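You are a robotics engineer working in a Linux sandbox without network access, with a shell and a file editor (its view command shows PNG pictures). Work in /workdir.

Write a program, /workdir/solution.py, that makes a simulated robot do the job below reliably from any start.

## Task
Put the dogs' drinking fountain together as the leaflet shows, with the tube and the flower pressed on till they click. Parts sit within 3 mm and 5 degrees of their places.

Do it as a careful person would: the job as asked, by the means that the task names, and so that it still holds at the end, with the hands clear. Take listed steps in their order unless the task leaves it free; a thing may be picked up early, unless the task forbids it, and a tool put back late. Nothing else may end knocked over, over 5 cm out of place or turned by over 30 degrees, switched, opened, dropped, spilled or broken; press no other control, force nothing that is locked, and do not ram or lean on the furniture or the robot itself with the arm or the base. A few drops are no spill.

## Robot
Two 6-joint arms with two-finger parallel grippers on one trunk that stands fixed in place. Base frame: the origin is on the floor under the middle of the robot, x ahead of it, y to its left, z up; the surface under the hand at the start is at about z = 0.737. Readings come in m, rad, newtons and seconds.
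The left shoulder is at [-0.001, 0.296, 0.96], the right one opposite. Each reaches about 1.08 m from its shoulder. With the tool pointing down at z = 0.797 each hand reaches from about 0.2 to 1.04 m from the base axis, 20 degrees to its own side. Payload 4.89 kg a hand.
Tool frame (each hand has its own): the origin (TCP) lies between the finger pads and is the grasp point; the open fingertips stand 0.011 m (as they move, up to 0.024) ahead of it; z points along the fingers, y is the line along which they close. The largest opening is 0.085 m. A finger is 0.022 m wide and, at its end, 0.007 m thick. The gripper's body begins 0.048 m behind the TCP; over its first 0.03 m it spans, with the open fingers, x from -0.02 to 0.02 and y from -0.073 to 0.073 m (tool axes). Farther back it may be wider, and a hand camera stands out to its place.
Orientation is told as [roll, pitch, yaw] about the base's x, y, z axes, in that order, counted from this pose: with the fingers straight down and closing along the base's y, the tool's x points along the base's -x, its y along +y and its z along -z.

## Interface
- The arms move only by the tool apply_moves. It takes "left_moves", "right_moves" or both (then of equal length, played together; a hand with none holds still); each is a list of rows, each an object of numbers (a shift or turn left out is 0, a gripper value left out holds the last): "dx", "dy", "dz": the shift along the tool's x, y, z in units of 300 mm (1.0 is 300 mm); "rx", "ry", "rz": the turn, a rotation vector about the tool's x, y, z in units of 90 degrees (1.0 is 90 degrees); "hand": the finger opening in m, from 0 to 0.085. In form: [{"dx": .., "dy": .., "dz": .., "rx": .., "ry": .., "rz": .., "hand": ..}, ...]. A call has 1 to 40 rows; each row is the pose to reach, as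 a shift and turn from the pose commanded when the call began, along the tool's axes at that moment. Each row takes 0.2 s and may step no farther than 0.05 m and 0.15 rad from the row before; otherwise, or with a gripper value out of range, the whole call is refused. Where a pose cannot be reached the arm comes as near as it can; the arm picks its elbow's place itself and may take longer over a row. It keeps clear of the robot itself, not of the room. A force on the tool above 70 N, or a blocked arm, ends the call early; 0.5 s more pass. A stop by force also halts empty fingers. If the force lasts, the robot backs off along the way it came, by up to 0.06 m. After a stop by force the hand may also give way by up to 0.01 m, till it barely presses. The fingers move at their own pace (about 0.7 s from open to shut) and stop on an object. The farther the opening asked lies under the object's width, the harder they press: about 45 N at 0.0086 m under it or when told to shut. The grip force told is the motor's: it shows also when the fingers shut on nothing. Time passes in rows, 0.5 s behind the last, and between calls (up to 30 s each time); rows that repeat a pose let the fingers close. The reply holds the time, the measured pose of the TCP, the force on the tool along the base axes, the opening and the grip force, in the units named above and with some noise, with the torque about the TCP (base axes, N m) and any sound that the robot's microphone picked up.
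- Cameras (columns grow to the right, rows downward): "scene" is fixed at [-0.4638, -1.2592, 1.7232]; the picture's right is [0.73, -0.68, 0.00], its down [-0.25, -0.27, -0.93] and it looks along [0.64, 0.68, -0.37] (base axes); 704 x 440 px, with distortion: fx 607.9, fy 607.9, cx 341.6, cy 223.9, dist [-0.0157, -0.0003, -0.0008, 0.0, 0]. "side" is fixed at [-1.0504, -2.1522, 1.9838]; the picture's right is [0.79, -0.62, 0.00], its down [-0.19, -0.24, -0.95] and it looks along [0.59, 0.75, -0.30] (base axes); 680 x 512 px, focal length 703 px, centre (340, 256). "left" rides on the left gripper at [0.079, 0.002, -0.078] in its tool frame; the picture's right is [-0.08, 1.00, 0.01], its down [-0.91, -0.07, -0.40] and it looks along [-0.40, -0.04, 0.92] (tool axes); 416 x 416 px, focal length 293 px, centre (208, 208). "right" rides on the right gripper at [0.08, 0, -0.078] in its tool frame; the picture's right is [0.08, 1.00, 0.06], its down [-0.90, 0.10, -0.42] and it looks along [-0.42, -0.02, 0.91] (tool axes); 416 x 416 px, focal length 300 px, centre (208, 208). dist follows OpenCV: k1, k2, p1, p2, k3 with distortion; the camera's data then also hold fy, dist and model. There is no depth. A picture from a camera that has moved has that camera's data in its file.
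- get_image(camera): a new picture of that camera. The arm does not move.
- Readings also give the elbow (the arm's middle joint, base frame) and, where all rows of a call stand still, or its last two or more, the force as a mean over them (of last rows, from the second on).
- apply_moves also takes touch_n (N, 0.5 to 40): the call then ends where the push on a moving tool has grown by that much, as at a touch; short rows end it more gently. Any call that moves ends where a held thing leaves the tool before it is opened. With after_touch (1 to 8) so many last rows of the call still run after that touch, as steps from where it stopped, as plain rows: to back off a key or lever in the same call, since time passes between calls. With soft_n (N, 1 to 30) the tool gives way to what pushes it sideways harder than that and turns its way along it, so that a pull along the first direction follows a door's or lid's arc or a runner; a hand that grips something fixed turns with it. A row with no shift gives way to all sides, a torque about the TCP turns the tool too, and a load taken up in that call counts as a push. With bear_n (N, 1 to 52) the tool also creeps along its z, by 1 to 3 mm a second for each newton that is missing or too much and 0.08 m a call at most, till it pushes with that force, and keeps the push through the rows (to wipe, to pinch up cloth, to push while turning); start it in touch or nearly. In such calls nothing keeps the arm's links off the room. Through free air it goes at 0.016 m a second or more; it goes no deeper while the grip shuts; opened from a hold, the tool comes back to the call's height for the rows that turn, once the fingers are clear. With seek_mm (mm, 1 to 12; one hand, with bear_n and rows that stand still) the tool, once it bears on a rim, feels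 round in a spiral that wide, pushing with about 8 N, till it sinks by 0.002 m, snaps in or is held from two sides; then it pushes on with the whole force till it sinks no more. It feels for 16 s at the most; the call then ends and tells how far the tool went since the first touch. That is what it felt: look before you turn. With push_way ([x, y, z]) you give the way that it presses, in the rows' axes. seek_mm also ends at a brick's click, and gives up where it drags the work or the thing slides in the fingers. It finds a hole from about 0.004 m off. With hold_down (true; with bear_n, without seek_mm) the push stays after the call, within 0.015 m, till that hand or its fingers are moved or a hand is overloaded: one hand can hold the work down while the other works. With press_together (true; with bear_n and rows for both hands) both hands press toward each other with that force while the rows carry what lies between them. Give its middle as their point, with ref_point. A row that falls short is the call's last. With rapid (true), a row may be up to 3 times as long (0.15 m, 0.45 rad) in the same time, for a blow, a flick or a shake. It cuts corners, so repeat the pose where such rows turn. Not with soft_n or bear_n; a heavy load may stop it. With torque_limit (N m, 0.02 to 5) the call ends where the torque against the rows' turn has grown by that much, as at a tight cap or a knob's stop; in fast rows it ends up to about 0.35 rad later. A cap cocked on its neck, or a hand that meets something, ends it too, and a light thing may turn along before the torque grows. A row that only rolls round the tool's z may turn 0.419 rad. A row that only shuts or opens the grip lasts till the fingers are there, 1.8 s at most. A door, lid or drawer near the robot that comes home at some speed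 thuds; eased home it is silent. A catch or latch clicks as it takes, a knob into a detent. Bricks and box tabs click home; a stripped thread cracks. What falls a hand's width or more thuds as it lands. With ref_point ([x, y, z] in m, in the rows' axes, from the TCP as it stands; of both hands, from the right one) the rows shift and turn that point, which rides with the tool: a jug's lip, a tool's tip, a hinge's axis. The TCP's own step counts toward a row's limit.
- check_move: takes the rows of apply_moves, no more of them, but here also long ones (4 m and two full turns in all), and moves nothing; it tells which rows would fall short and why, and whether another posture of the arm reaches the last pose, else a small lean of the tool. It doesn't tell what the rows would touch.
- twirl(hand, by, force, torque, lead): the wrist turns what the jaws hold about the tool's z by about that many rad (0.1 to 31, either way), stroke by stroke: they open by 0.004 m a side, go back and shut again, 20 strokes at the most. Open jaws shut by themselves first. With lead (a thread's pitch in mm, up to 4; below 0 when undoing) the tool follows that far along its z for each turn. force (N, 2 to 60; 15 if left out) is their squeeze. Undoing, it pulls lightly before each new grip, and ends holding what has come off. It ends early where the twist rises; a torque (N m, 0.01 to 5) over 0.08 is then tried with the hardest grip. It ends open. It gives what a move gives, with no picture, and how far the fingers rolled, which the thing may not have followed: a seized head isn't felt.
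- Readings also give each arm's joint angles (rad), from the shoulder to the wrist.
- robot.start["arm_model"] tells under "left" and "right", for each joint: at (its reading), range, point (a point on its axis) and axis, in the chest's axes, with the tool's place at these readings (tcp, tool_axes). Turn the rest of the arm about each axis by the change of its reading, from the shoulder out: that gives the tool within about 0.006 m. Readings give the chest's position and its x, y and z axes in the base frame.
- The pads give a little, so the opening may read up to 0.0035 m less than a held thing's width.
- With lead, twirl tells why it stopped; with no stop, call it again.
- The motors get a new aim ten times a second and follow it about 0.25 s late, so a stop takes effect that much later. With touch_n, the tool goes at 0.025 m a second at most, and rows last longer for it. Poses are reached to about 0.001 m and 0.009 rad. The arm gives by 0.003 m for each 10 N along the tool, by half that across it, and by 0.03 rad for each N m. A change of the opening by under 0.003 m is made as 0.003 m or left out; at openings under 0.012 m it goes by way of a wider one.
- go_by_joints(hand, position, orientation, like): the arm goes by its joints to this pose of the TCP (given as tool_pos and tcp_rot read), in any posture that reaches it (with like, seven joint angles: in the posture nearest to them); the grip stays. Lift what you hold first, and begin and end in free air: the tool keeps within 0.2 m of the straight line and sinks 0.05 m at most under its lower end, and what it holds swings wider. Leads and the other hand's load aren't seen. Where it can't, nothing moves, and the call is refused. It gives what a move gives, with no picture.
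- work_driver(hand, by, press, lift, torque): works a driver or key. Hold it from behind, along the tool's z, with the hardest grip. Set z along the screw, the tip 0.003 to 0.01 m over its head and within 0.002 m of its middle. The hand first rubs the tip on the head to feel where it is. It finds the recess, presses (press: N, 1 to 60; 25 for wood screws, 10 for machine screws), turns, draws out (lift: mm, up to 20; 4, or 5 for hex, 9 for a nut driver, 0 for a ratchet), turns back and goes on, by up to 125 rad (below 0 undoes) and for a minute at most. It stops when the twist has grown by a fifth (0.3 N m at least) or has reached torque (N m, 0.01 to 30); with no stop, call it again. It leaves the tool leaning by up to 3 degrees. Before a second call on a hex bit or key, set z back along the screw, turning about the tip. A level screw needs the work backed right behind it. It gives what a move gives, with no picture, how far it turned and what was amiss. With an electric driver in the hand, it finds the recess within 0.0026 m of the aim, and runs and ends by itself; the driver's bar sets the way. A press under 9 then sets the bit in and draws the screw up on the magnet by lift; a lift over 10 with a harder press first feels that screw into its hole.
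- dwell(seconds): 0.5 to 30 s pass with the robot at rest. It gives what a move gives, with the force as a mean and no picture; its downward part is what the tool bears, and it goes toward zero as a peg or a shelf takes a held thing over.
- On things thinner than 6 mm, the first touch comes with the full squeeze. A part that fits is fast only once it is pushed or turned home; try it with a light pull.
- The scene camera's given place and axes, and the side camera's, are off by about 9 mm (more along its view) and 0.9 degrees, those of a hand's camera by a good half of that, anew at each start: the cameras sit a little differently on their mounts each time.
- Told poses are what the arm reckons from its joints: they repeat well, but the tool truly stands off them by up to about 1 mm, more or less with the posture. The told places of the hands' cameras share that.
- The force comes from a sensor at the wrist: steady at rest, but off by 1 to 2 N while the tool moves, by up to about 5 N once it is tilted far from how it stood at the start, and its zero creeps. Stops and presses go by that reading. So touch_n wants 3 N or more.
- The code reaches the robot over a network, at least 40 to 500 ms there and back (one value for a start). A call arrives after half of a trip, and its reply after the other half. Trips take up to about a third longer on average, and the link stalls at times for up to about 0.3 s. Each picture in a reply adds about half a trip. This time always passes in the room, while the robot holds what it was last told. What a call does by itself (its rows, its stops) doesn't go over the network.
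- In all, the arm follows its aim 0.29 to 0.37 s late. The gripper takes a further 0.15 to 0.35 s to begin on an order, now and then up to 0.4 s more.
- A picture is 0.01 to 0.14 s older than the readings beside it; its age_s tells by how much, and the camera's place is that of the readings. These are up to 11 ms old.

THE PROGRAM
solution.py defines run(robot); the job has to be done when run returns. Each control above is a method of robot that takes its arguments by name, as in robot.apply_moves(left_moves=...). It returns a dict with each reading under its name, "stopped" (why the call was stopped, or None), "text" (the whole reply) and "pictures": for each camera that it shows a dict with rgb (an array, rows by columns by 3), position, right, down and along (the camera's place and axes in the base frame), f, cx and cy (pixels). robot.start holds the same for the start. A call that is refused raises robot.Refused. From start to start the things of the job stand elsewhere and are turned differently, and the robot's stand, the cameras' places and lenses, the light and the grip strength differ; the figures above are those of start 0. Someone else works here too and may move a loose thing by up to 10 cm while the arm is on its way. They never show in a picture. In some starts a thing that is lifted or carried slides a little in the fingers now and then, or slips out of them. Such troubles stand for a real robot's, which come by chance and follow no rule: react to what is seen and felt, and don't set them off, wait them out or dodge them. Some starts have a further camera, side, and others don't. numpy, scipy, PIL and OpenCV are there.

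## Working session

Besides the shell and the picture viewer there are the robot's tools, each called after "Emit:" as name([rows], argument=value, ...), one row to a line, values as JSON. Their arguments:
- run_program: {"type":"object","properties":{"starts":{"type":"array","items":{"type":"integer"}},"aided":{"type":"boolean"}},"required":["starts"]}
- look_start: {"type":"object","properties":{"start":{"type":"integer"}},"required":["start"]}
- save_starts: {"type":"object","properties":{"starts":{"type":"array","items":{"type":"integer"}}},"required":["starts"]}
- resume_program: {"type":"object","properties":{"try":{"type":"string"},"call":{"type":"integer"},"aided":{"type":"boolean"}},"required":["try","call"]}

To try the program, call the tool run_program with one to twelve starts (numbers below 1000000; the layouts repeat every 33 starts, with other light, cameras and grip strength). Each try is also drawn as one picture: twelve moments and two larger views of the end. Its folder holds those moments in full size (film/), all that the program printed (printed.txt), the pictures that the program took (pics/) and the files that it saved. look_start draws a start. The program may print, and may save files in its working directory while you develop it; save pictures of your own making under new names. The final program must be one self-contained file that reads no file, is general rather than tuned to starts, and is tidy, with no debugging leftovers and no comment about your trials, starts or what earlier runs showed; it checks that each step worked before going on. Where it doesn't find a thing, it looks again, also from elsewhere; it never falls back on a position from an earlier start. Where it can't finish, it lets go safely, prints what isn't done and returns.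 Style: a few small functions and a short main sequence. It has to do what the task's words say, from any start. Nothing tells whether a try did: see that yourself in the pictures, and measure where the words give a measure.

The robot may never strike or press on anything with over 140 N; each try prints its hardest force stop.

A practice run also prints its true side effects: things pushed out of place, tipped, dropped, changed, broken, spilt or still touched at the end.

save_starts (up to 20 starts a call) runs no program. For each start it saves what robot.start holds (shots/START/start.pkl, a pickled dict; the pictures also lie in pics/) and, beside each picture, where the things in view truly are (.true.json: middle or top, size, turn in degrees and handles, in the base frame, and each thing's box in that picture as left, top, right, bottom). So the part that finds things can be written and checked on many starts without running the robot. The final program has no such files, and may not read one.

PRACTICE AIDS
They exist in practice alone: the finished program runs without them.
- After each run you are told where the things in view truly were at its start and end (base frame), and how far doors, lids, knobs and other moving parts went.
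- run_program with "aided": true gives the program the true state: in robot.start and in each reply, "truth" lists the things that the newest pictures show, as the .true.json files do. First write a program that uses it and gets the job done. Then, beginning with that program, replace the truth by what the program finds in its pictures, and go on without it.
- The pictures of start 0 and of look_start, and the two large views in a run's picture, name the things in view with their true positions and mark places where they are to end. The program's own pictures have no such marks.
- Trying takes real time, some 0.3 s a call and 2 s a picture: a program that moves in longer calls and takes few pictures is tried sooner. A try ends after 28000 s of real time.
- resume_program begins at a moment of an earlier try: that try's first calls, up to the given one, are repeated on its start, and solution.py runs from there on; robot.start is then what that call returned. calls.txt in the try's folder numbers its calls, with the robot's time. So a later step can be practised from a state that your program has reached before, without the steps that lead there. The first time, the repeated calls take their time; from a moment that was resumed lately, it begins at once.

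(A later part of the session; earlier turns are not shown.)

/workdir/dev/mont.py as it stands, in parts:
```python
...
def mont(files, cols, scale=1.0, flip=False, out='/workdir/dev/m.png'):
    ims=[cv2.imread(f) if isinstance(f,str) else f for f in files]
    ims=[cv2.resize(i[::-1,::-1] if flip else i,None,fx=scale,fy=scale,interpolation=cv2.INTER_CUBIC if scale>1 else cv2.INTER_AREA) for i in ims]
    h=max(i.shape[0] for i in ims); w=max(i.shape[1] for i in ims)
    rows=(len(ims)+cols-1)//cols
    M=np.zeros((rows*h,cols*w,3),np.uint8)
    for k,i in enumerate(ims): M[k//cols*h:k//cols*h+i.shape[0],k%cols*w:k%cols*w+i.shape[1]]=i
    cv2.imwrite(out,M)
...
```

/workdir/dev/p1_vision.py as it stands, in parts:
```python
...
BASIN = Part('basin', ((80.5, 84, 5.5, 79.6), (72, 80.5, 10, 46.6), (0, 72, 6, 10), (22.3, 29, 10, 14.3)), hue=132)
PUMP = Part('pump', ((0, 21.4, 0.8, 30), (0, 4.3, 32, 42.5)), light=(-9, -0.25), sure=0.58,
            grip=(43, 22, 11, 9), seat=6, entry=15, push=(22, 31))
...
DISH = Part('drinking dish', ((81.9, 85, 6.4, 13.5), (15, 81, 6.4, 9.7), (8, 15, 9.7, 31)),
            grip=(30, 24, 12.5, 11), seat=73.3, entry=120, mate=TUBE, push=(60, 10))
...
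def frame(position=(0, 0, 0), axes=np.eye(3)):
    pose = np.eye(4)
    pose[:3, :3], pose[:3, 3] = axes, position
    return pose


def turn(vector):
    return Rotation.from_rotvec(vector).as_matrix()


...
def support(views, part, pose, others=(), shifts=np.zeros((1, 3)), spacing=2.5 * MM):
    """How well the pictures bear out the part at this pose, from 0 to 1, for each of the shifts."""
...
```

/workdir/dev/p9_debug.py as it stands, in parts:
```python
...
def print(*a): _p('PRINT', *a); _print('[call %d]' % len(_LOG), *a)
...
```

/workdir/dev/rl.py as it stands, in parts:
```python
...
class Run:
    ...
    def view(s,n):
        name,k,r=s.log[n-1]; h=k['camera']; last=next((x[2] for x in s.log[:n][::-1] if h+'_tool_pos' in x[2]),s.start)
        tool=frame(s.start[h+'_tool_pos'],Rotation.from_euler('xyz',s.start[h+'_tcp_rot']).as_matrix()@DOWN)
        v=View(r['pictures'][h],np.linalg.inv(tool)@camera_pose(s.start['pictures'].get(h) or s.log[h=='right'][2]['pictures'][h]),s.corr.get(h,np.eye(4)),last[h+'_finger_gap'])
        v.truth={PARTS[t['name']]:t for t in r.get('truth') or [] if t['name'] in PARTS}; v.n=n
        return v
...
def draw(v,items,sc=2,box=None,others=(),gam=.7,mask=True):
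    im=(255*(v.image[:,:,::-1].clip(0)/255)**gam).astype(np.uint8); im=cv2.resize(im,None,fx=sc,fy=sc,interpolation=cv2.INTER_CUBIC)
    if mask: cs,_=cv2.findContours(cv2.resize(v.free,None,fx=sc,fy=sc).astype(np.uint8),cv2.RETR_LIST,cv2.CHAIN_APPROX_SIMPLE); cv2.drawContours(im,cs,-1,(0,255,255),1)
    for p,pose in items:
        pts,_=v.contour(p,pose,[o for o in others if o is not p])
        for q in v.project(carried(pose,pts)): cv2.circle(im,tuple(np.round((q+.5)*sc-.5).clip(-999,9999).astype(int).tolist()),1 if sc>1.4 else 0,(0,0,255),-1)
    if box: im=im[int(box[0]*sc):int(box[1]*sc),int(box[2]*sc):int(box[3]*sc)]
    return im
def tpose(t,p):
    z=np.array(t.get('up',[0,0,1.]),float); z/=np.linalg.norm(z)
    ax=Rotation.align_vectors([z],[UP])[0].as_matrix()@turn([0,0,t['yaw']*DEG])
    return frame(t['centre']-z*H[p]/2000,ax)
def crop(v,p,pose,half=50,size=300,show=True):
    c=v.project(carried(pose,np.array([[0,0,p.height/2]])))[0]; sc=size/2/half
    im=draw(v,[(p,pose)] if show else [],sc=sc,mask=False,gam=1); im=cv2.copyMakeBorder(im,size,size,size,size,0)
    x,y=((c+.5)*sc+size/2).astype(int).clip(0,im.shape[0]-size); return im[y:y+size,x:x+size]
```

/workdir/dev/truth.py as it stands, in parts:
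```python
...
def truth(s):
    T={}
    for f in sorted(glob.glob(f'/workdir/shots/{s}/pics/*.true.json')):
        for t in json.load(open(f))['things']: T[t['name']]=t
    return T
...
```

```bash
cd /workdir/dev && sed -n 330,700p p3_task.py; cat p9_debug.py; cat build.sh lg.sh rl.py ed.py fin.py
```

```text
# ---------------------------------------------------------------- handling

def pick(bench, part, route):
    """Grips the part, watching it on the way down, and returns its pose in the tool frame."""
    def tool(distance=0.0):
        spun = [nudged(part.pose, (0, 0, 0, 0, 0, spin * DEG)) for spin in range(0, 360, 60 if part is FLOWER else 1)]
        part.pose = max(spun, key=lambda pose: pose[:3, 0] @ route.start[:3, 0])
        return backed(part.pose @ route.grasp, distance)

    arm, views, clear = route.arm, [], part.height - part.grip_height + 0.035
    bench.tried.append((arm, part, tool()))
    bench.travel(arm, tool(0.1), route.gap)
    for distance in (clear, clear - 0.005):
        views.append(arm.look())
        sight(bench, views[-1:], part)
        sight(bench, views, part)
        arm.move(tool(distance))
    arm.feel(tool(), 5, 4 * MM)
    if np.linalg.norm(arm.pose[:3, 3] - tool()[:3, 3]) < 4 * MM:
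        arm.set_gap(part.width - part.squeeze)
    if not arm.holds(part):
        raise Trouble(f'the fingers missed the {part.name}')
    view, flat, loose = arm.look(), squashed(arm, part), tilt(part.pose) > DEG
    slack = freedom(2, 0.1 + 2 * loose, 3 * loose, 10 * (part is FLOWER))
    pose, _ = match([view], part, [part.pose @ flat], grid(0.002, 0.001), slack, bench.others(part))
    return np.linalg.inv(view.tool) @ pose @ np.linalg.inv(flat)


def carry(bench, arm, part, goal, grip):
    """Lifts the held part and takes it over the goal; returns a view from there and the grip that it shows."""
    try:
        for pose, step in ((arm.aim @ grip, 0.02), (goal, 0.03)):
            arm.move(*arm.way_to(raised(pose, carry_height(bench, part, pose)) @ np.linalg.inv(grip)), step=step)
    finally:
        part.pose = arm.pose @ grip
    view = arm.look()
    return view, check_grip(bench, arm, view, part, grip)


def set_down(bench, arm, part, goal, grip):
    """Carries the held part to the goal on the table and lets go."""
    _, grip = carry(bench, arm, part, goal, grip)
    tool, part.pose = goal @ np.linalg.inv(grip), goal
    arm.move(shifted(tool, 0.04 * UP), step=0.02)
    arm.feel(shifted(tool, -3 * MM * UP), 4)
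    bench.let_go(arm)


def lower(bench, arm, part, goal, grip):
    """Lowers the held part to the goal, trying a little to each side where it catches."""
    angles = np.arange(6) * 2.4
    for i, aside in enumerate(np.vstack([np.zeros((2, 3)), circle(1.2 * MM, 0, angles), circle(2.2 * MM, 0, angles)])):
        home = shifted(goal, aside) @ np.linalg.inv(grip)
        if aside.any():
            arm.move(raised(home, arm.pose[2, 3] + 1.5 * MM))
        arm.feel(shifted(home, -3 * MM * UP), 6 if i else 4, 2.5 * MM)
        if (arm.pose @ grip)[2, 3] > goal[2, 3] + part.short and i % 4 == 1:
            grip = check_grip(bench, arm, arm.look(), part, grip)
        if (arm.pose @ grip)[2, 3] < goal[2, 3] + part.short:
            return
    raise Trouble(f'the {part.name} does not go down')


def insert(bench, arm, part, goal, grip):
    """Carries the held part over the fountain, lines it up, lowers it home and lets go."""
    def tool(height):
        pose = raised(goal, bench.table + height) @ np.linalg.inv(grip)
        if room(bench, arm, part, goal @ np.linalg.inv(grip), arm.gap) <= 0:
            raise Trouble(f'the {part.name} sits askew in the fingers')
        return pose

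    view, grip = carry(bench, arm, part, shifted(goal, OVERSHOOT * part.wide * goal[:3, 0]), grip)
    if part.wide:
        sight_fountain(bench, view, [part], doubt=6 * MM)
    if not part.wide or apart(goal, BASIN.pose) > 4 * MM:
        goal = frame(sight_seat(bench, view, part), goal[:3, :3])
    if part.entry < 0.08:
        arm.move(tool(0.11))
        arm.feel(tool(part.entry + 0.02), 5, 5 * MM)
        view = arm.look()
        grip = check_grip(bench, arm, view, part, grip)
        goal = frame(sight_seat(bench, view, part), goal[:3, :3])
        if apart(goal, part.pose) > 0.02:
            raise Trouble('the basin has moved')
    arm.move(tool(part.entry + 0.008))
    clicks = arm.clicks
    lower(bench, arm, part, goal, grip)
    if part.clicks:
        arm.feel(shifted(arm.aim, -0.017 * UP), 28, MM)
    elif part is not FOAM:  # centre it in its play, so that the offsets do not add up from part to part
        arm.move(shifted(arm.aim, (BASIN.pose - arm.pose @ grip)[:3, 3].clip(-2 * MM, 2 * MM) * (1, 1, 0)))
    part.pose = goal
    bench.let_go(arm)
    part.clicked = arm.clicks > clicks


def bring(bench, part):
    """Moves the part one leg of its way; tells whether that led to its seat."""
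    route, to_seat = choose_route(bench, part)
    arm, goal = route.arm, route.goal
    if to_seat and part.wide:  # in the hand it would hide its seat
        bench.travel(arm, raised(goal, bench.table + 0.14) @ route.grasp)
        goal = frame(sight_seat(bench, arm.look(), part), goal[:3, :3])
    grip = pick(bench, part, route)
    origin = arm.pose @ grip
    try:
        (insert if to_seat else set_down)(bench, arm, part, goal, grip)
    except Trouble as trouble:
        if not arm.holds(part):
            raise
        print(f'Trouble: {trouble}; putting the {part.name} back')
        set_down(bench, arm, part, origin, grip)
        raise Trouble(f'the {part.name} has to be taken anew') from None
    part.astray = part is FLOWER or tilt(goal) > 10 * DEG  # it may tip over
    return to_seat


def push_home(bench, part):
    """Presses on the part from above with the fingertips: lightly, or till it clicks."""
    top = BASIN.pose[:3, 3] + (part.seat + part.push_height) * UP
    for lean, arm in product(np.arange(0, 41, 5) * DEG, bench.nearest(BASIN.pose)):
        axes = leaning(arm.bearing(top), lean)
        tool = frame(top - axes @ (min(lean / 10, 0.01), 0, fingertip(part.push_gap)), axes)
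        if arm.reaches(shifted(tool, 0.04 * UP)):
            break
    bench.travel(arm, shifted(tool, 0.04 * UP), part.push_gap)
    tool = shifted(tool, (sight_seat(bench, arm.look(), part) - top) * (1, 1, 0))
    arm.move(shifted(tool, 0.035 * UP))
    clicks = arm.clicks
    arm.feel(shifted(tool, -0.01 * UP), 10)
    for step in (MM, 3 * MM):
        if part.clicks and not part.clicked and arm.clicks == clicks:
            arm.feel(shifted(tool, -0.035 * UP), 40, step)
    arm.move(bench.overhead(arm, shifted(arm.aim, 0.04 * UP)))
    part.clicked |= arm.clicks > clicks


def fit(bench, part):
    """One go at bringing the part home; tells whether it is there."""
    def done():
        return seated(bench, part) and (part.clicked or not part.clicks)

    if part.astray or part.pose is None:
        sight_fountain(bench, bench.views(BASIN.pose[:3, 3], 0.42, (0,))[0])
        relocate(bench, part)
    part.astray = True
    if not near_seat(part, 4 * MM, 5 * DEG) and not bring(bench, part):
        return False
    if done():
        return True
    if near_seat(part, part.short + 6 * MM, 12 * DEG):
        push_home(bench, part)
        if done():
            return True
    part.astray = True
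    raise Trouble(f'the {part.name} did not go home')


def persist(bench, step, *details):
    """Repeats a step until it has worked, freeing the hands after each trouble."""
    for _ in range(10):
        try:
            if step(bench, *details):
                return
        except Trouble as trouble:
            print('Trouble:', trouble)
            for arm in bench.arms:
                if 'blocked' in arm.stopped and BASIN.pose is not None and leftward(arm, arm.pose) > ELBOW_ROOM:
                    bench.wall = leftward(arm, arm.pose) - 0.03
                if arm.pose[2, 3] < bench.table + 0.18:
                    bench.let_go(arm)
    raise Trouble('a step failed again and again')


def run(robot):
    bench = Bench(robot)
    try:
        persist(bench, calibrate)
        persist(bench, survey)
        for part in LEAFLET:
            persist(bench, fit, part)
            bench.fitted.append(part)
        for arm in bench.arms:
            bench.park(arm)
    except Trouble as trouble:
        print('Stopped:', trouble)
    missing = [part.name for part in LEAFLET if part not in bench.fitted]
    print('Not fitted: ' + ', '.join(missing) if missing else 'The fountain is complete.')


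# ---- development wrapper
import pickle as _pk, sys as _sys, traceback as _tb
np.set_printoptions(precision=1, suppress=True, linewidth=170)
_LOG, _TRUE, _OUT = [], {}, []
_NAMES = {'basin': 'fountain basin', 'fountain': 'fountain basin', 'pump': 'fountain pump', 'cartridge': 'carbon cartridge', 'flower': 'flower spout'}
def _p(*a): _OUT.append(' '.join(map(str, a)))
_print = print
def print(*a): _p('PRINT', *a); _print('[call %d]' % len(_LOG), *a)
def _who(n=2):
    f = _sys._getframe(n); out = []
    while f and f.f_code.co_name != 'run':
        if f.f_code.co_name not in ('play', 'picture', 'look', 'w', 'call', '<listcomp>', '<genexpr>', 'best', '<lambda>'): out.append(f.f_code.co_name)
        f = f.f_back
    return '<'.join(out[:3])
_DROPS = {}
def _force_drop(k):
    f = _sys._getframe()
    while f.f_code.co_name != 'carry': f = f.f_back
    part = f.f_locals['part']
    if f.f_locals['step'] == 0.03 and part.name in _DROPS:
        rows = list(k.values())[0]; n = int(_DROPS.pop(part.name) * len(rows)); _p('FORCED DROP', part.name, n, len(rows))
        rows[:] = rows[:max(n - 1, 0)] + [dict(r, hand=part.width + .01) for r in rows[max(n - 1, 0):n + 1] + [rows[min(n, len(rows) - 1)]] * 4]
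        _LATE.append(part)
_LATE = []
_move = Arm.move
def move(self, *a, **k):
    try: _move(self, *a, **k)
    finally:
        if _LATE: _LATE.clear(); self.aim = self.pose; raise Trouble('forced drop')
Arm.move = move
class _Rec:
    def __init__(s, robot):
        s.r, s.start, s.Refused = robot, robot.start, robot.Refused
        for t in robot.start.get('truth') or []: _TRUE[t['name']] = t
    def __getattr__(s, name):
        def call(**k):
            if name == 'apply_moves' and _DROPS and _who().startswith('move<move<carry'): _force_drop(k)
            r = getattr(s.r, name)(**k); _LOG.append((name, k, r))
            if r.get('pictures'):
                for t in r.get('truth') or []: _TRUE[t['name']] = t
            if name == 'apply_moves':
                h = 'left' if 'left_moves' in k else 'right'; st = r['stopped'] or ''
                _p('#%d' % len(_LOG), '%.0fs' % r['t'], h[0], _who().replace('move<move', 'move'), np.array(r[h + '_tool_pos']) * 1000, np.array(r[h + '_tcp_rot']) / DEG, 'F', np.array(r[h + '_force']), 'gap %.1f %.0fN' % (r[h + '_finger_gap'] * 1000, r[h + '_grasp_force']), {a: b for a, b in k.items() if 'moves' not in a} or '', 'TOUCH' if 'as was asked' in st else st, *[l for l in r['text'].split('\n') if not l.startswith(('t:', 'left_', 'right_', 'chest', 'left joints', 'right joints', 'stopped'))])
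            return r
        return call
def _show(part, pose):
    if pose is None: return 'None'
    t = _TRUE.get(_NAMES.get(part.name, part.name)); s = '%s tilt %.1f' % (pose[:3, 3] * 1000, tilt(pose) / DEG)
    H = {'basin': 80, 'fountain': 80, 'pump': 44, 'foam sleeve': 24, 'riser tube': 82, 'filter holder': 28, 'cartridge': 18, 'drinking dish': 32, 'flower': 28}[part.name]
    if t: s += ' err %s ttilt %s' % ((pose[:3, 3] + pose[:3, 2] * H / 2000 - t['centre']) * 1000, t['tilt'])
    return s
_FITS = []
def _wrap(name, fmt):
    f = globals().get(name)
    def w(*a, **k):
        r = f(*a, **k); who = _who()
        if not who.startswith(('search', 'match', 'hunt', 'settle')):
            _p('   @%d' % len(_LOG), name, who.split('<')[0], fmt(r, *a))
            if name in ('match', 'search', 'refine'): _FITS.append((len(_LOG), who, a[0], a[1], r if name == 'refine' else r[0]))
            if not _KEEP: _FITS.clear()
        return r
    if f: globals()[name] = w
_KEEP = False
_wrap('match', lambda r, v, p, *a: '%s %.2f %s' % (p.name, r[1], _show(p, r[0])))
_wrap('search', lambda r, v, p, *a: '%s %.2f %s' % (p.name, r[1], _show(p, r[0])))
_wrap('refine', lambda r, v, p, *a: '%s %s' % (p.name, _show(p, r)))
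_wrap('solve_mount', lambda r, v, *a: '%s %s basin %s %s' % (r[0][:3, 3] * 1000, Rotation.from_matrix(r[0][:3, :3]).as_rotvec() * 1000, _show(BASIN, r[1]), [round(float(support([x], BASIN, r[1])[0]), 2) for x in v]))
_wrap('hunt', lambda r, v, p, *a: '%s %.2f %s' % (p.name, best(r)[1], _show(p, best(r)[0])))
_wrap('settle', lambda r, v, p, *a: '%s %.2f %s' % (p.name, r[1], _show(p, r[0])))
_wrap('choose_route', lambda r, b, p, *a: p.name + ' %s cost %.0f %s lean %.0f gap %.0f goal tilt %.0f' % ('direct' if r[1] else 'relay', r[0].cost, r[0].arm.side, np.arctan2(r[0].grasp[0, 2], -r[0].grasp[2, 2]) / DEG, r[0].gap * 1000, tilt(r[0].goal) / DEG))
_wrap('check_grip', lambda r, b, a, v, p, g: '%s col %.2f %s' % ('SLID' if abs(r - g)[:3, 3].max() > .001 else 'SAME', colour_share([v], p, v.tool @ r)[0], _show(p, v.tool @ r)))
_wrap('seated', lambda r, *a: str(r))
_run = run
_CHANCE = 0.3
def run(robot):
    g = np.random.default_rng(int(abs(sum(robot.start['pictures']['left']['position'] if _CHANCE else [0])) * 1e6))
    _DROPS.update({p.name: g.uniform(0, 0.95) for p in LEAFLET if g.random() < _CHANCE})
    try: _run(_Rec(robot))
    except Exception:
        print(_tb.format_exc()); raise
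    finally:
        if not _KEEP:
            _pk.dump((robot.start, _LOG), open('log.pkl', 'wb')); open('log.txt', 'w').write('\n'.join(_OUT) + '\n')
cd /workdir/dev; cat p1_vision.py p2_arm.py p3_task.py > clean.py; cat clean.py p9_debug.py > dbg.py
if [ "$1" = clean ]; then cp clean.py ../solution.py; else cp dbg.py ../solution.py; fi; python3 -c "import dbg"; date
# lg.sh RUN FROM TO
awk -v a=$2 -v b=$3 '{ if (match($0,/[#@][0-9]+/)) n=substr($0,RSTART+1,RLENGTH-1)+0; if (n>=a && n<=b) print }' /workdir/runs/$1/log.txt | sed "s/ttilt/tt/;s/  */ /g;s/\[ /[/g;s/match //;s/{'touch_n': \([0-9]*\)}/T\1/;s/ (.* hand)//;s/; the commanded.*//;s/^\(#[0-9]*\) [0-9]*s/\1/" | cut -c1-170
"""load a run's log: views by call number"""
import pickle,re,sys,glob
from clean import *
from mont import mont
np.set_printoptions(precision=2,suppress=True,linewidth=170)
PARTS={'fountain basin':BASIN,'fountain pump':PUMP,'foam sleeve':FOAM,'riser tube':TUBE,'filter holder':HOLDER,'carbon cartridge':CARTRIDGE,'drinking dish':DISH,'flower spout':FLOWER}
BYNAME={p.name:p for p in PARTS.values()}; TN={p:n for n,p in PARTS.items()}
H={BASIN:80,PUMP:44,FOAM:24,TUBE:82,HOLDER:28,CARTRIDGE:18,DISH:32,FLOWER:28}
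def vec(s): return np.array([float(x) for x in s.split()])
class Run:
    def __init__(s,name):
        s.dir='/workdir/runs/'+name; s.start,s.log=pickle.load(open(s.dir+'/log.pkl','rb')); s.txt=open(s.dir+'/log.txt').read().split('\n')
        s.corr={}
        for l in s.txt:
            m=re.match(r'\s+@(\d+) solve_mount \w+ \[(.*?)\] \[(.*?)\]',l)
            if m: s.corr[s.log[int(m[1])-1][1]['camera']]=nudged(np.eye(4),np.r_[vec(m[2]),vec(m[3])]/1000)
    def view(s,n):
        name,k,r=s.log[n-1]; h=k['camera']; last=next((x[2] for x in s.log[:n][::-1] if h+'_tool_pos' in x[2]),s.start)
        tool=frame(s.start[h+'_tool_pos'],Rotation.from_euler('xyz',s.start[h+'_tcp_rot']).as_matrix()@DOWN)
        v=View(r['pictures'][h],np.linalg.inv(tool)@camera_pose(s.start['pictures'].get(h) or s.log[h=='right'][2]['pictures'][h]),s.corr.get(h,np.eye(4)),last[h+'_finger_gap'])
        v.truth={PARTS[t['name']]:t for t in r.get('truth') or [] if t['name'] in PARTS}; v.n=n
        return v
    def last(s,n,k=3):
        return [s.view(i) for i in [i for i in range(1,n+1) if s.log[i-1][0]=='get_image'][-k:]]
    def fits(s):
        out=[]
        for l in s.txt:
            m=re.match(r'\s+@(\d+) (match|search) (\w+) ([a-z ]+?) (\d\.\d\d) \[(.*?)\]',l)
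            if m: out.append((int(m[1]),m[3],BYNAME.get(m[4],BASIN),float(m[5]),frame(vec(m[6])/1000)))
        return out
def draw(v,items,sc=2,box=None,others=(),gam=.7,mask=True):
    im=(255*(v.image[:,:,::-1].clip(0)/255)**gam).astype(np.uint8); im=cv2.resize(im,None,fx=sc,fy=sc,interpolation=cv2.INTER_CUBIC)
    if mask: cs,_=cv2.findContours(cv2.resize(v.free,None,fx=sc,fy=sc).astype(np.uint8),cv2.RETR_LIST,cv2.CHAIN_APPROX_SIMPLE); cv2.drawContours(im,cs,-1,(0,255,255),1)
    for p,pose in items:
        pts,_=v.contour(p,pose,[o for o in others if o is not p])
        for q in v.project(carried(pose,pts)): cv2.circle(im,tuple(np.round((q+.5)*sc-.5).clip(-999,9999).astype(int).tolist()),1 if sc>1.4 else 0,(0,0,255),-1)
    if box: im=im[int(box[0]*sc):int(box[1]*sc),int(box[2]*sc):int(box[3]*sc)]
    return im
def tpose(t,p):
    z=np.array(t.get('up',[0,0,1.]),float); z/=np.linalg.norm(z)
    ax=Rotation.align_vectors([z],[UP])[0].as_matrix()@turn([0,0,t['yaw']*DEG])
    return frame(t['centre']-z*H[p]/2000,ax)
def crop(v,p,pose,half=50,size=300,show=True):
    c=v.project(carried(pose,np.array([[0,0,p.height/2]])))[0]; sc=size/2/half
    im=draw(v,[(p,pose)] if show else [],sc=sc,mask=False,gam=1); im=cv2.copyMakeBorder(im,size,size,size,size,0)
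    x,y=((c+.5)*sc+size/2).astype(int).clip(0,im.shape[0]-size); return im[y:y+size,x:x+size]
def sub(f,a,b):
    s=open(f).read(); assert s.count(a)==1,(f,a,s.count(a)); open(f,'w').write(s.replace(a,b))
V,A,T,D='p1_vision.py','p2_arm.py','p3_task.py','p9_debug.py'
"""final true offsets from the basin, in mm, for aided runs"""
from rl import *
import collections,os
D=collections.defaultdict(list)
for pat in sys.argv[1:]:
  for d in sorted(glob.glob('/workdir/runs/%s*'%pat)):
    if 'complete' not in open(d+'/printed.txt').read(): continue
    r=Run(os.path.basename(d)); T={}
    for _,_,rep in r.log:
        for t in rep.get('truth') or []:
            if t['name'] in PARTS: T[PARTS[t['name']]]=np.array(t['centre'])
    for p in LEAFLET: D[p].append((T[p]-T[BASIN])*1000)
for p,v in D.items(): v=np.array(v); print(p.name,v.mean(0),v.std(0),np.sort(np.hypot(v[:,0],v[:,1]))[-3:])
```

```bash
cd /workdir/dev && cat ../runs/020_start21/printed.txt | head -40; sh lg.sh 020_start21 190 225
```

```text
[call 88] Trouble: forced drop
[call 160] Trouble: forced drop
[call 210] Trouble: the basin is not where it was; putting the drinking dish back
[call 217] Trouble: the drinking dish has to be taken anew
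[call 244] Trouble: the basin is not where it was; putting the drinking dish back
[call 251] Trouble: the drinking dish has to be taken anew
[call 278] Trouble: the basin is not where it was; putting the drinking dish back
[call 285] Trouble: the drinking dish has to be taken anew
[call 312] Trouble: the basin is not where it was; putting the drinking dish back
[call 319] Trouble: the drinking dish has to be taken anew
[call 346] Trouble: the basin is not where it was; putting the drinking dish back
[call 353] Trouble: the drinking dish has to be taken anew
[call 380] Trouble: the basin is not where it was; putting the drinking dish back
[call 387] Trouble: the drinking dish has to be taken anew
[call 414] Trouble: the basin is not where it was; putting the drinking dish back
[call 421] Trouble: the drinking dish has to be taken anew
[call 448] Trouble: the basin is not where it was; putting the drinking dish back
[call 455] Trouble: the drinking dish has to be taken anew
[call 482] Trouble: the basin is not where it was; putting the drinking dish back
[call 489] Trouble: the drinking dish has to be taken anew
[call 516] Trouble: the basin is not where it was; putting the drinking dish back
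[call 523] Trouble: the drinking dish has to be taken anew
[call 523] Stopped: a step failed again and again
[call 523] Not fitted: drinking dish, flower
 @190 check_grip cartridge 0.61 [721.9 -210.5 875.7] tilt 0.9 err [1.8 -0.5 -1.3] tt 180
 @190 check_grip cartridge 0.59 [720.5 -210.6 876.5] tilt 0.1 err [0.5 -0.6 -0.5] tt 180
 @190 check_grip carry SAME col 0.87 [720.5 -210.6 876.5] tilt 0.1 err [0.5 -0.6 -0.5] tt 180
 @190 sight_fountain fountain 0.62 [720.5 -210.3 741.5] tilt 0.0 err [0.5 -1.3 -0.5] tt 0
 @190 refine sight_seat filter holder [720.6 -210.4 788.1] tilt 0.0 err [-0.4 -0.4 -0.9] tt 0
#191 r move<insert [714.5 -210.6 895.6] [0.4 -24.1 -0.1] F [0.2 0.1 -1.9] gap 54.4 25N 
#192 r feel<lower<insert [714.6 -210.8 817.9] [0.4 -24.2 -0.1] F [0. 0.3 -1.2] gap 54.4 26N T4 TOUCH
#193 r move<insert [713.7 -210.5 818.2] [0.4 -24.1 -0.1] F [-0.2 0.6 -2.2] gap 54.4 25N 
#194 r set_gap<let_go<insert [713.7 -210.5 818.2] [0.4 -24.1 -0.1] F [-0.3 0.5 -2.1] gap 66.3 0N 
#195 r move<let_go [713.5 -210.3 931.1] [0.4 -24.1 -0.1] F [-0.4 0.3 -1.8] gap 66.3 0N 
#196 r move<travel [680.5 -213.6 940.2] [-0.2 -0.1 6.6] F [0. 0.3 -0.9] gap 85.3 0N 
 @197 sight_fountain fountain 0.71 [720.7 -210.3 741.5] tilt 0.0 err [0.7 -1.3 -0.5] tt 0
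 @197 seated cartridge 0.70 [719.7 -210.4 792.1] tilt 0.0 err [-0.3 -0.4 -0.9] tt 180
 @197 seated cartridge 0.73 [718.3 -211.2 796. ] tilt 0.4 err [-1.7 -1.1 3. ] tt 180
 @197 seated done True
 @197 choose_route bring drinking dish direct cost 23 right lean 0 gap 48 goal tilt 0
#198 r move<travel [721.2 -210.1 917.2] [-0.2 0.1 -0.2] F [-0.5 0.2 -0.5] gap 85.3 0N 
 @199 sight_fountain fountain 0.70 [720.4 -210.3 741.5] tilt 0.0 err [0.4 -1.3 -0.5] tt 0
 @199 refine sight_seat riser tube [720.4 -210.1 779.5] tilt 0.0 err [-0.6 -1.1 -0.5] tt 0
#200 r move<travel [773. -430.3 885.9] [0.2 0. -14.9] F [-0.5 -0.1 -0.3] gap 48.3 0N 
 @201 sight drinking dish 0.79 [772.8 -429.7 749.5] tilt 0.0 err [-0.2 -0.7 -0.5] tt 0
 @201 sight drinking dish 0.80 [772.8 -429.7 749.5] tilt 0.0 err [-0.2 -0.7 -0.5] tt 0
#202 r move<pick [772.7 -429.9 827.4] [0.1 0. -14.9] F [0.1 0.8 -0.7] gap 48.3 0N 
 @203 sight drinking dish 0.71 [772.7 -429.7 749.5] tilt 0.0 err [-0.3 -0.7 -0.5] tt 0
 @203 sight drinking dish 0.78 [772.7 -429.7 749.5] tilt 0.0 err [-0.3 -0.7 -0.5] tt 0
#204 r move<pick [772.7 -429.8 822.6] [0.1 0. -14.4] F [0.1 0.6 -0.6] gap 48.3 0N 
#205 r feel<pick<bring [773.1 -429.9 785.7] [0.1 0. -14.4] F [-0.1 0.5 -0.9] gap 48.3 0N T5 
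#206 r set_gap<pick<bring [773.1 -429.9 785.7] [0.2 -0.1 -14.3] F [-0.5 0.1 0.9] gap 29.6 42N 
 @207 pick drinking dish 0.51 [772.5 -430.1 749.5] tilt 0.0 err [-0.5 -1.1 -0.5] tt 0
#208 r move<carry [772.2 -429.8 912.6] [0.1 0. -14.4] F [-0.1 0.5 -2.5] gap 29.6 42N 
#209 r move<carry [751.3 -209.8 912.2] [0.2 -0.3 0.2] F [-0.3 0.6 -2.7] gap 29.6 41N 
 @210 check_grip drinking dish 0.49 [751.2 -210.4 875.2] tilt 1.1 err [-0.1 -1.4 -0.8] tt 0
 @210 check_grip drinking dish 0.43 [751.1 -210. 876.2] tilt 0.3 err [0.1 -1. 0.2] tt 0
 @210 check_grip carry SAME col 0.84 [751.1 -210. 876.2] tilt 0.3 err [0.1 -1. 0.2] tt 0
 @210 sight_fountain fountain 0.14 [720.5 -210. 741.5] tilt 0.0 err [0.5 -1. -0.5] tt 0
 @210 sight_fountain fountain 0.00 [735.4 -210.3 741.5] tilt 0.0 err [15.4 -1.3 -0.5] tt 0
PRINT Trouble: the basin is not where it was; putting the drinking dish back
#211 r move<carry [751.3 -210. 912.3] [0.2 -0.3 0.2] F [-0.7 0.9 -2.6] gap 29.6 42N 
#212 r move<carry [772.8 -430. 912.4] [0.1 -0.3 -14.3] F [-0.5 1.2 -2.8] gap 29.6 42N 
 @213 check_grip drinking dish 0.53 [772.5 -430.4 875.7] tilt 1.0 err [-0.8 -0.2 -1.3] tt 0
 @213 check_grip drinking dish 0.49 [772.5 -429.9 876.7] tilt 0.2 err [-0.5 0.1 -0.3] tt 0
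 @213 check_grip carry SAME col 0.84 [772.5 -429.9 876.7] tilt 0.2 err [-0.5 0.1 -0.3] tt 0
#214 r move<set_down [773.5 -429.9 825.9] [0. -0.1 -14.3] F [-0.7 0.5 -2.4] gap 29.6 42N 
#215 r feel<set_down<bring [773.1 -429.8 785.4] [0.1 -0.1 -14.3] F [0. 0.3 -1.2] gap 29.6 42N T4 TOUCH
#216 r set_gap<let_go<set_down [773. -429.8 785.4] [0.1 -0.1 -14.3] F [0. 0.1 -0.5] gap 42.2 0N 
#217 r move<let_go [772.9 -429.9 931.3] [0.1 -0.2 -14.3] F [0.1 0.1 -1.6] gap 42.2 0N 
PRINT Trouble: the drinking dish has to be taken anew
#218 r move<travel [594.8 -226. 1029.2] [0.1 0.3 6.6] F [-0.1 0.8 -1.1] gap 85.3 0N 
 @219 sight_fountain fountain 0.76 [721. -210.3 741.5] tilt 0.0 err [1. -1.3 -0.5] tt 0
#220 r move<travel [686.7 -299.8 943.7] [-0.3 -15. -56.6] F [-0.1 0.2 -1.2] gap 85.3 0N 
#222 r move<travel [676.9 -410.3 977.6] [0. 0.2 -11.6] F [-0.7 1.3 -1.2] gap 85.3 0N 
#224 r move<travel [642.6 -515.4 944. ] [0.1 -14.9 33.2] F [-0.7 1.6 -1.2] gap 85.3 0N 
 @225 search guesses drinking dish 0.76 [772.7 -429.9 749.5] tilt 0.0 err [-0.3 -0.9 -0.5] tt 0
```

```bash
cd /workdir/dev && cat mont.py; cat > a8.py <<'E'
from rl import *
r=Run('020_start21'); v=r.view(210)
B=tpose(v.truth[BASIN],BASIN) if BASIN in v.truth else frame((.7204,-.2103,.7415))
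DISH.pose=frame((.7511,-.210,.8762))
ims=[draw(v,[],sc=1.5),draw(v,[(BASIN,frame((.7204,-.2103,.7415))),(DISH,DISH.pose)],sc=1.5,others=[DISH])]
mont(ims)
E
python3 a8.py; grep -h "sight_fountain fountain" ../runs/013*/log.txt ../runs/020*/log.txt ../runs/014*/log.txt -B1 | grep -A1 "check_grip carry" | grep "sight_fountain" | awk '{print $5}' | sort | tr '\n' ' '
```

```text
import sys, cv2, numpy as np
def mont(files, cols, scale=1.0, flip=False, out='/workdir/dev/m.png'):
    ims=[cv2.imread(f) if isinstance(f,str) else f for f in files]
    ims=[cv2.resize(i[::-1,::-1] if flip else i,None,fx=scale,fy=scale,interpolation=cv2.INTER_CUBIC if scale>1 else cv2.INTER_AREA) for i in ims]
    h=max(i.shape[0] for i in ims); w=max(i.shape[1] for i in ims)
    rows=(len(ims)+cols-1)//cols
    M=np.zeros((rows*h,cols*w,3),np.uint8)
    for k,i in enumerate(ims): M[k//cols*h:k//cols*h+i.shape[0],k%cols*w:k%cols*w+i.shape[1]]=i
    cv2.imwrite(out,M)
if __name__=='__main__':
    mont(sys.argv[4:],int(sys.argv[1]),float(sys.argv[2]),sys.argv[3]=='1')
0.10 0.12 0.12 0.13 0.14 0.14 0.15 0.16 0.17 0.19 0.32 0.37 0.51 0.54 0.58 0.60 0.60 0.60 0.61 0.61 0.61 0.62 0.62 0.62 0.63 0.63 0.63 0.63 0.63 0.64 0.64 0.64 0.64 0.64 0.64 0.65 0.65 0.65 0.65 0.65 0.65 0.66 0.66 0.66 0.66 0.66 0.67 0.67 0.67 0.67 0.67 0.67 0.67 0.67 0.67 0.68 0.68 0.68 0.68 0.68 0.68 0.68 0.68 0.69 0.69 0.69 0.69 0.69 0.70 0.70 0.70 0.70 0.70 0.70 0.70 0.70 0.70 0.71 0.71 0.71 0.71 0.71 0.71 0.71 0.71 0.72 0.72 0.72 0.72 0.72 0.73 0.73 0.73 0.73 0.73 0.73 0.73 0.73 0.73 0.73 0.73 0.73 0.74 0.74 0.74 0.74 0.74 0.74 0.74 0.74 0.74 0.74 0.74 0.74 0.74 0.74 0.75 0.75 0.75 0.75 0.75 0.75 0.76 0.76 0.76 0.76 0.76 0.77 0.77 0.77 0.77 0.77 0.77 0.77 0.77 0.77 0.77 0.77 0.78 0.78 0.78 0.78 0.78 0.78 0.78 0.78 0.78 0.79 0.79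 0.79 0.79 0.80 0.80 0.81 0.82 0.82 0.82 0.82 Traceback (most recent call last):
  File "/workdir/dev/a8.py", line 6, in <module>
    mont(ims)
    ~~~~^^^^^
TypeError: mont() missing 1 required positional argument: 'cols'
```

View /workdir/dev/m.png

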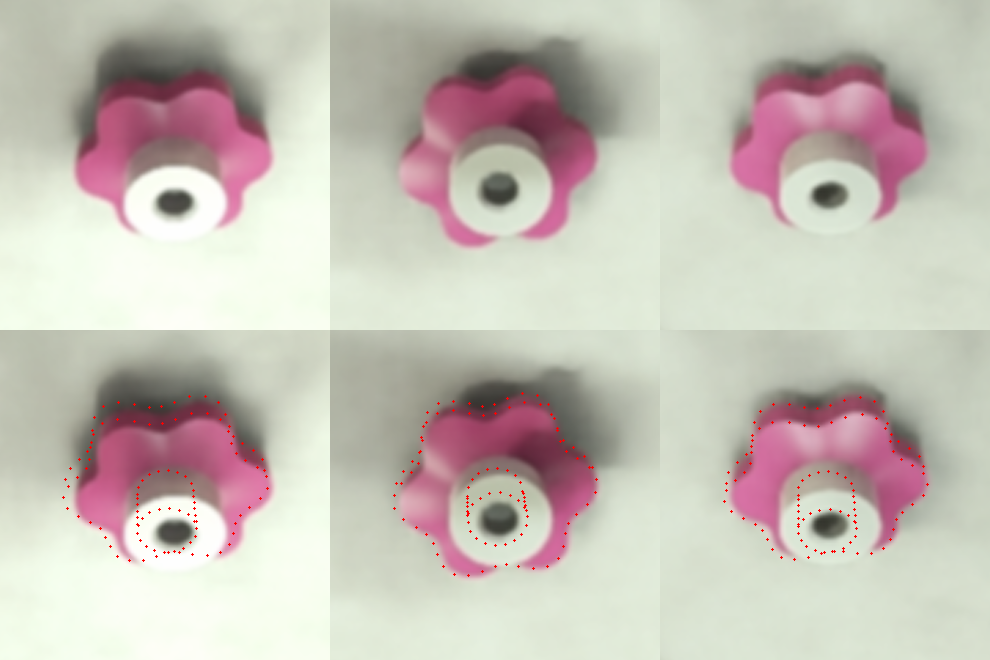

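```bash
cd /workdir/dev && sed -i 's/mont(ims)/mont(ims,2)/' a8.py && python3 a8.py; for f in ../runs/013*/log.txt ../runs/020*/log.txt ../runs/014*/log.txt; do echo -n "$(basename $(dirname $f)): "; grep -A3 -E "match check_grip (drinking dish|filter holder)" $f | grep -B2 "sight_fountain" | grep -E "sight_fountain|match check" | awk '{printf "%s ", ($3=="check_grip")? $4 : $5}'; echo; done
```

```text
013_start10: filter 0.65 drinking 0.61 
013_start11: filter 0.74 drinking 0.65 
013_start12: filter 0.79 drinking 0.65 
013_start14: 
013_start17: filter 0.71 drinking 0.54 
013_start18: filter 0.75 drinking 0.73 
013_start2: filter 0.77 drinking 0.70 
013_start3: filter 0.67 drinking 0.65 
013_start31: 
013_start4: filter 0.77 drinking 0.77 
013_start7: filter 0.61 drinking 0.37 
013_start9: filter 0.74 drinking 0.62 
020_start14: filter 0.70 drinking 0.51 
020_start21: filter 0.67 drinking 0.14 0.00 drinking 0.19 0.15 drinking 0.17 0.07 drinking 0.12 0.12 drinking 0.13 0.07 drinking 0.10 0.09 drinking 0.16 0.09 drinking 0.14 0.00 drinking 0.12 0.00 drinking 0.15 0.09 
020_start22: filter 0.60 drinking 0.32 
020_start24: filter 0.74 drinking 0.72 
020_start30: filter 0.74 drinking 0.67 
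020_start31: 
020_start34: 
020_start38: 
020_start41: 
020_start49: filter 0.74 drinking 0.64 
014_start20: filter 0.67 drinking 0.64 
014_start21: 
014_start22: 
014_start23: filter 0.77 drinking 0.60 
014_start24: 
014_start25: filter 0.64 drinking 0.66 
014_start26: filter 0.72 drinking 0.71 
014_start27: 
```

View /workdir/dev/m.png

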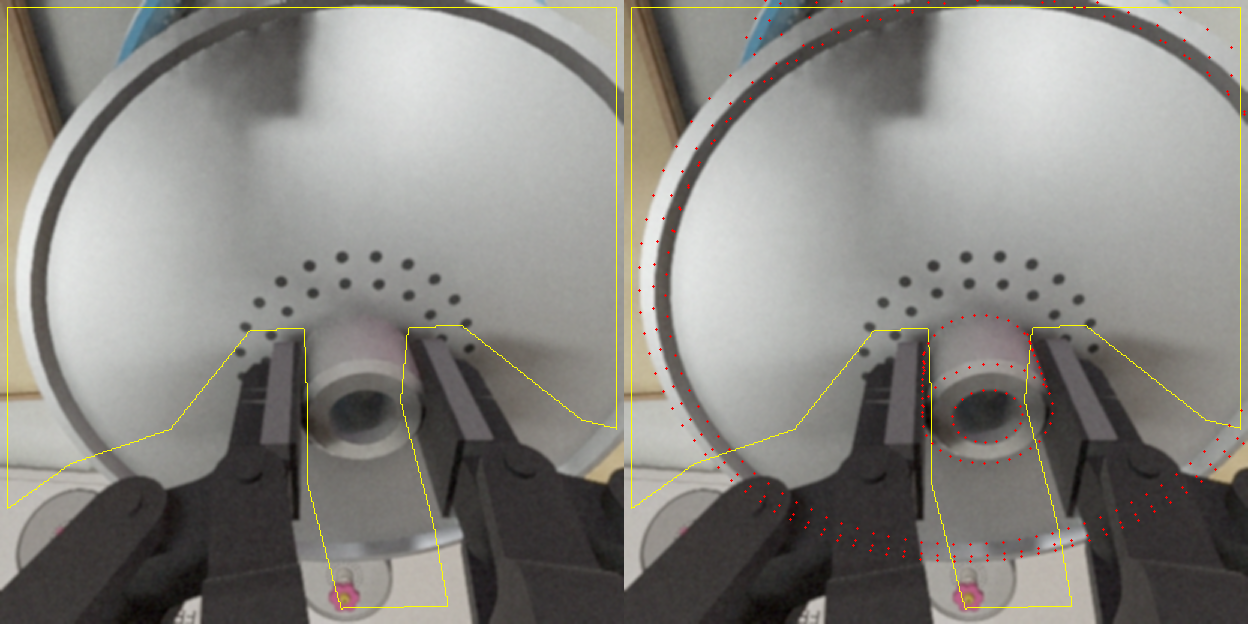

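```bash
cd /workdir/dev && cat ../runs/020_start41/printed.txt | head -30; sh lg.sh 020_start41 34 75
```

```text
[call 50] Trouble: the pump sits askew in the fingers; putting the pump back
[call 57] Trouble: the pump has to be taken anew
[call 81] Trouble: the fingers missed the pump
[call 109] Trouble: the fingers missed the pump
[call 135] Trouble: the fingers missed the pump
[call 162] Trouble: the fingers missed the pump
[call 188] Trouble: the fingers missed the pump
[call 215] Trouble: the fingers missed the pump
[call 241] Trouble: the fingers missed the pump
[call 268] Trouble: the fingers missed the pump
[call 294] Trouble: the fingers missed the pump
[call 296] Stopped: a step failed again and again
[call 296] Not fitted: pump, foam sleeve, riser tube, filter holder, cartridge, drinking dish, flower
#34 r move<travel [782.4 -464.9 976.4] [-0.2 -14.9 15.8] F [0.4 0.4 -0.5] gap 85.3 0N 
 @35 search survey pump 0.35 [1105.6 -325.9 736.5] tilt 0.0 err [263.6 -403.9 -8.5] tt 0
 @35 search survey foam sleeve 0.36 [719.4 -440.8 736.5] tilt 0.0 err [-167.6 -665.8 -8.5] tt 0
 @35 search survey riser tube 0.53 [862.4 -496.4 744.5] tilt 0.0 err [0.4 -0.4 -0.5] tt 0
 @35 search survey filter holder 0.80 [878.3 -392.7 744.5] tilt 0.0 err [0.3 0.3 -0.5] tt 0
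 @35 search survey cartridge 0.81 [723. -456. 744.5] tilt 0.0 err [1. -0. -0.5] tt 0
 @35 search survey drinking dish 0.63 [884.2 -390.5 736.4] tilt 0.0 err [-100.8 -503.5 -8.6] tt 0
 @35 search survey flower 0.00 None
#36 r move<travel [589.4 -270.5 977.5] [0. -15.2 -32.8] F [0.1 0.1 -0.7] gap 85.3 0N 
#38 r move<travel [558.3 -416.7 976.8] [0.1 -14.8 17.1] F [0.6 0.7 -0.2] gap 85.3 0N 
 @39 search survey pump 0.09 [863. -510. 744.5] tilt 0.0 err [21. -588. -0.5] tt 0
 @39 search survey foam sleeve 0.41 [712.5 -454.4 736.5] tilt 0.0 err [-174.5 -679.4 -8.5] tt 0
 @39 search survey riser tube 0.49 [863.9 -496.3 744.5] tilt 0.0 err [1.9 -0.3 -0.5] tt 0
 @39 search survey filter holder 0.75 [878.4 -392.2 744.5] tilt 0.0 err [0.4 0.8 -0.5] tt 0
 @39 search survey cartridge 0.80 [723.4 -455.8 744.5] tilt 0.0 err [1.4 0.2 -0.5] tt 0
 @39 search survey drinking dish 0.61 [887.6 -394. 736.5] tilt 0.0 err [-97.4 -507. -8.5] tt 0
 @39 search survey flower 0.76 [642.6 -328.2 736.5] tilt 0.0 err [0.6 -0.2 -0.5] tt 0
 @39 choose_route bring pump direct cost 45 right lean 10 gap 61 goal tilt 0
#40 r move<travel [825.7 68.9 878.2] [0.2 -9.8 29.3] F [0. 0. 0.1] gap 61.3 0N 
 @41 sight pump 0.61 [846.1 79.7 736.5] tilt 0.0 err [4.1 1.7 -8.5] tt 0
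 @41 sight pump 0.60 [846.1 79.7 736.5] tilt 0.0 err [4.1 1.7 -8.5] tt 0
#42 r move<pick [835.9 74. 826.3] [0. -10. 29.3] F [0.4 -0.1 -0.3] gap 61.3 0N 
 @43 sight pump 0.59 [841.6 77.9 744.5] tilt 0.0 err [-0.4 -0.1 -0.5] tt 0
 @43 sight pump 0.63 [846.4 79.7 736.5] tilt 0.0 err [4.4 1.7 -8.5] tt 0
#44 r move<pick [837.4 74.2 820.9] [-0.1 -10.1 29.3] F [0.2 0.1 -0.3] gap 61.3 0N 
#45 r feel<pick<bring [845.3 78.6 771.7] [-0.1 -10.2 29.3] F [0.3 0.1 -0.4] gap 61.3 0N T5 
#46 r set_gap<pick<bring [845.3 78.6 771.8] [-0.2 -10.2 29.4] F [0.2 0.2 -0.3] gap 42.4 46N 
 @47 pick pump 0.24 [848.7 79.1 736.5] tilt 0.0 err [5.7 2.1 -9.5] tt 0
#48 r move<carry [844.6 78.5 882.2] [-0.2 -10.2 29.3] F [0.6 0.3 -1.4] gap 42.4 46N 
#49 r move<carry [913.3 -131.4 881.6] [-0.1 -10.4 15. ] F [0.1 0.7 -1.3] gap 42.4 46N 
 @50 check_grip pump 0.43 [911.5 -132.3 853.8] tilt 0.8 err [0.2 -0.4 -2.2] tt 0
 @50 check_grip pump 0.26 [916.7 -131.7 846.3] tilt 0.3 err [5.6 0.3 -9.7] tt 0
 @50 check_grip carry SLID col 0.87 [911.5 -132.3 853.8] tilt 0.8 err [0.2 -0.4 -2.2] tt 0
 @50 sight_fountain fountain 0.75 [917.3 -132. 736.5] tilt 0.0 err [0.3 -1. -0.5] tt 0
PRINT Trouble: the pump sits askew in the fingers; putting the pump back
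#51 r move<carry [913.6 -131.1 881.2] [-0.2 -10.5 14.9] F [0.4 0.6 -0.9] gap 42.4 46N 
#52 r move<carry [845.2 78.5 882.3] [-0.1 -10.1 29.3] F [0.5 0. -1.2] gap 42.4 46N 
 @53 check_grip pump 0.50 [843.1 76.9 854.9] tilt 0.5 err [-0. -0.3 -1.1] tt 0
 @53 check_grip pump 0.28 [848.5 79.1 846.8] tilt 0.1 err [5.5 2.1 -9.2] tt 0
 @53 check_grip carry SLID col 0.87 [843.1 76.9 854.9] tilt 0.5 err [-0. -0.3 -1.1] tt 0
#54 r move<set_down [850.8 80.8 804.3] [-0.2 -9.5 29.3] F [0. 0.2 -1.1] gap 42.4 46N 
#55 r feel<set_down<bring [851.1 81.2 772. ] [-0.2 -9.5 29.3] F [0.6 0.4 0.9] gap 42.4 46N T4 TOUCH
#56 r set_gap<let_go<set_down [851. 81.2 771.9] [-0.2 -9.5 29.3] F [0.5 0.6 0. ] gap 54.0 0N 
#57 r move<let_go [849.5 79.5 926. ] [-0.2 -9.5 29.3] F [0.5 -0.1 -0.6] gap 54.0 0N 
PRINT Trouble: the pump has to be taken anew
#58 r move<travel [799.9 -139.2 1031.7] [-0.1 0.1 10.1] F [0. 0.4 -0.3] gap 85.3 0N 
 @59 sight_fountain fountain 0.78 [917. -131. 736.5] tilt 0.0 err [0. -0. -0.5] tt 0
#60 r move<park [365.6 -571.1 1038.5] [0.3 0.2 -49.5] F [0.3 0.1 0. ] gap 85.3 0N 
#61 l move<travel [804.5 195.4 959.5] [-0.2 -4.7 -59.4] F [0. 0.1 0.4] gap 85.3 0N 
#63 l move<travel [755.2 125.8 971.4] [0.1 -0.4 -14.7] F [0.3 -0.1 0. ] gap 85.3 0N 
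#65 l move<travel [700. 16.7 936.8] [-0.3 -14.8 30.7] F [0.4 0. 0.6] gap 85.3 0N 
 @66 search guesses pump 0.71 [849.8 80. 744.5] tilt 0.0 err [0.8 -0. -0.5] tt 0
#67 l move<travel [848.4 126.4 851.6] [-0.1 -15.1 -74.3] F [0.5 -0.6 0.4] gap 85.3 0N 
#69 l move<travel [848.4 126.2 926.6] [-0.1 -15.1 -74.3] F [0.4 -0.1 0.1] gap 85.3 0N 
#70 l move<travel [832.4 96. 860.2] [-0.1 0. -14.3] F [0.1 0.1 -0.1] gap 85.3 0N 
#72 l move<travel [832.2 96.3 926.5] [-0.1 0. -14.3] F [0.1 0. -0.2] gap 85.3 0N 
#73 l move<travel [810.6 55.6 852.1] [0. -14.9 45.8] F [-0.1 0. 0.7] gap 85.3 0N 
 @74 search relocate pump 0.64 [848.8 80.6 744.4] tilt 0.0 err [-0.2 0.6 -0.6] tt 0
 @74 hunt relocate pump 0.74 [849.2 80.2 774.2] tilt 179.1 err [0.2 0.6 -14.8] tt 0
 @74 choose_route bring pump relay cost 263 left lean -135 gap 55 goal tilt 80
#75 l move<travel [810.3 55.8 926.1] [-0.1 -14.9 45.7] F [0.1 0.1 0.1] gap 85.3 0N 
```

```bash
cd /workdir/dev && cat > a8.py <<'E'
from rl import *
r=Run('020_start41'); ims=[]
for row in range(3):
  for n in (41,43,47,68):
    v=r.view(n); T=tpose(v.truth[PUMP],PUMP); T[2,3]=.7445
    W=frame((.8464,.0797,.7365)) if n<60 else frame((.8492,.0802,.7742),turn((np.pi,0,0)))
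    ims.append(crop(v,PUMP,T if row<2 else W,half=70 if n==41 else 90,size=330,show=row>0))
    if row: print(n,row,support([v],PUMP,T if row<2 else W))
mont(ims,4)
E
python3 a8.py
```

```text
41 1 [0.58]
43 1 [0.59]
47 1 [0.39]
68 1 [0.58]
41 2 [0.6]
43 2 [0.56]
47 2 [0.13]
68 2 [0.63]
```

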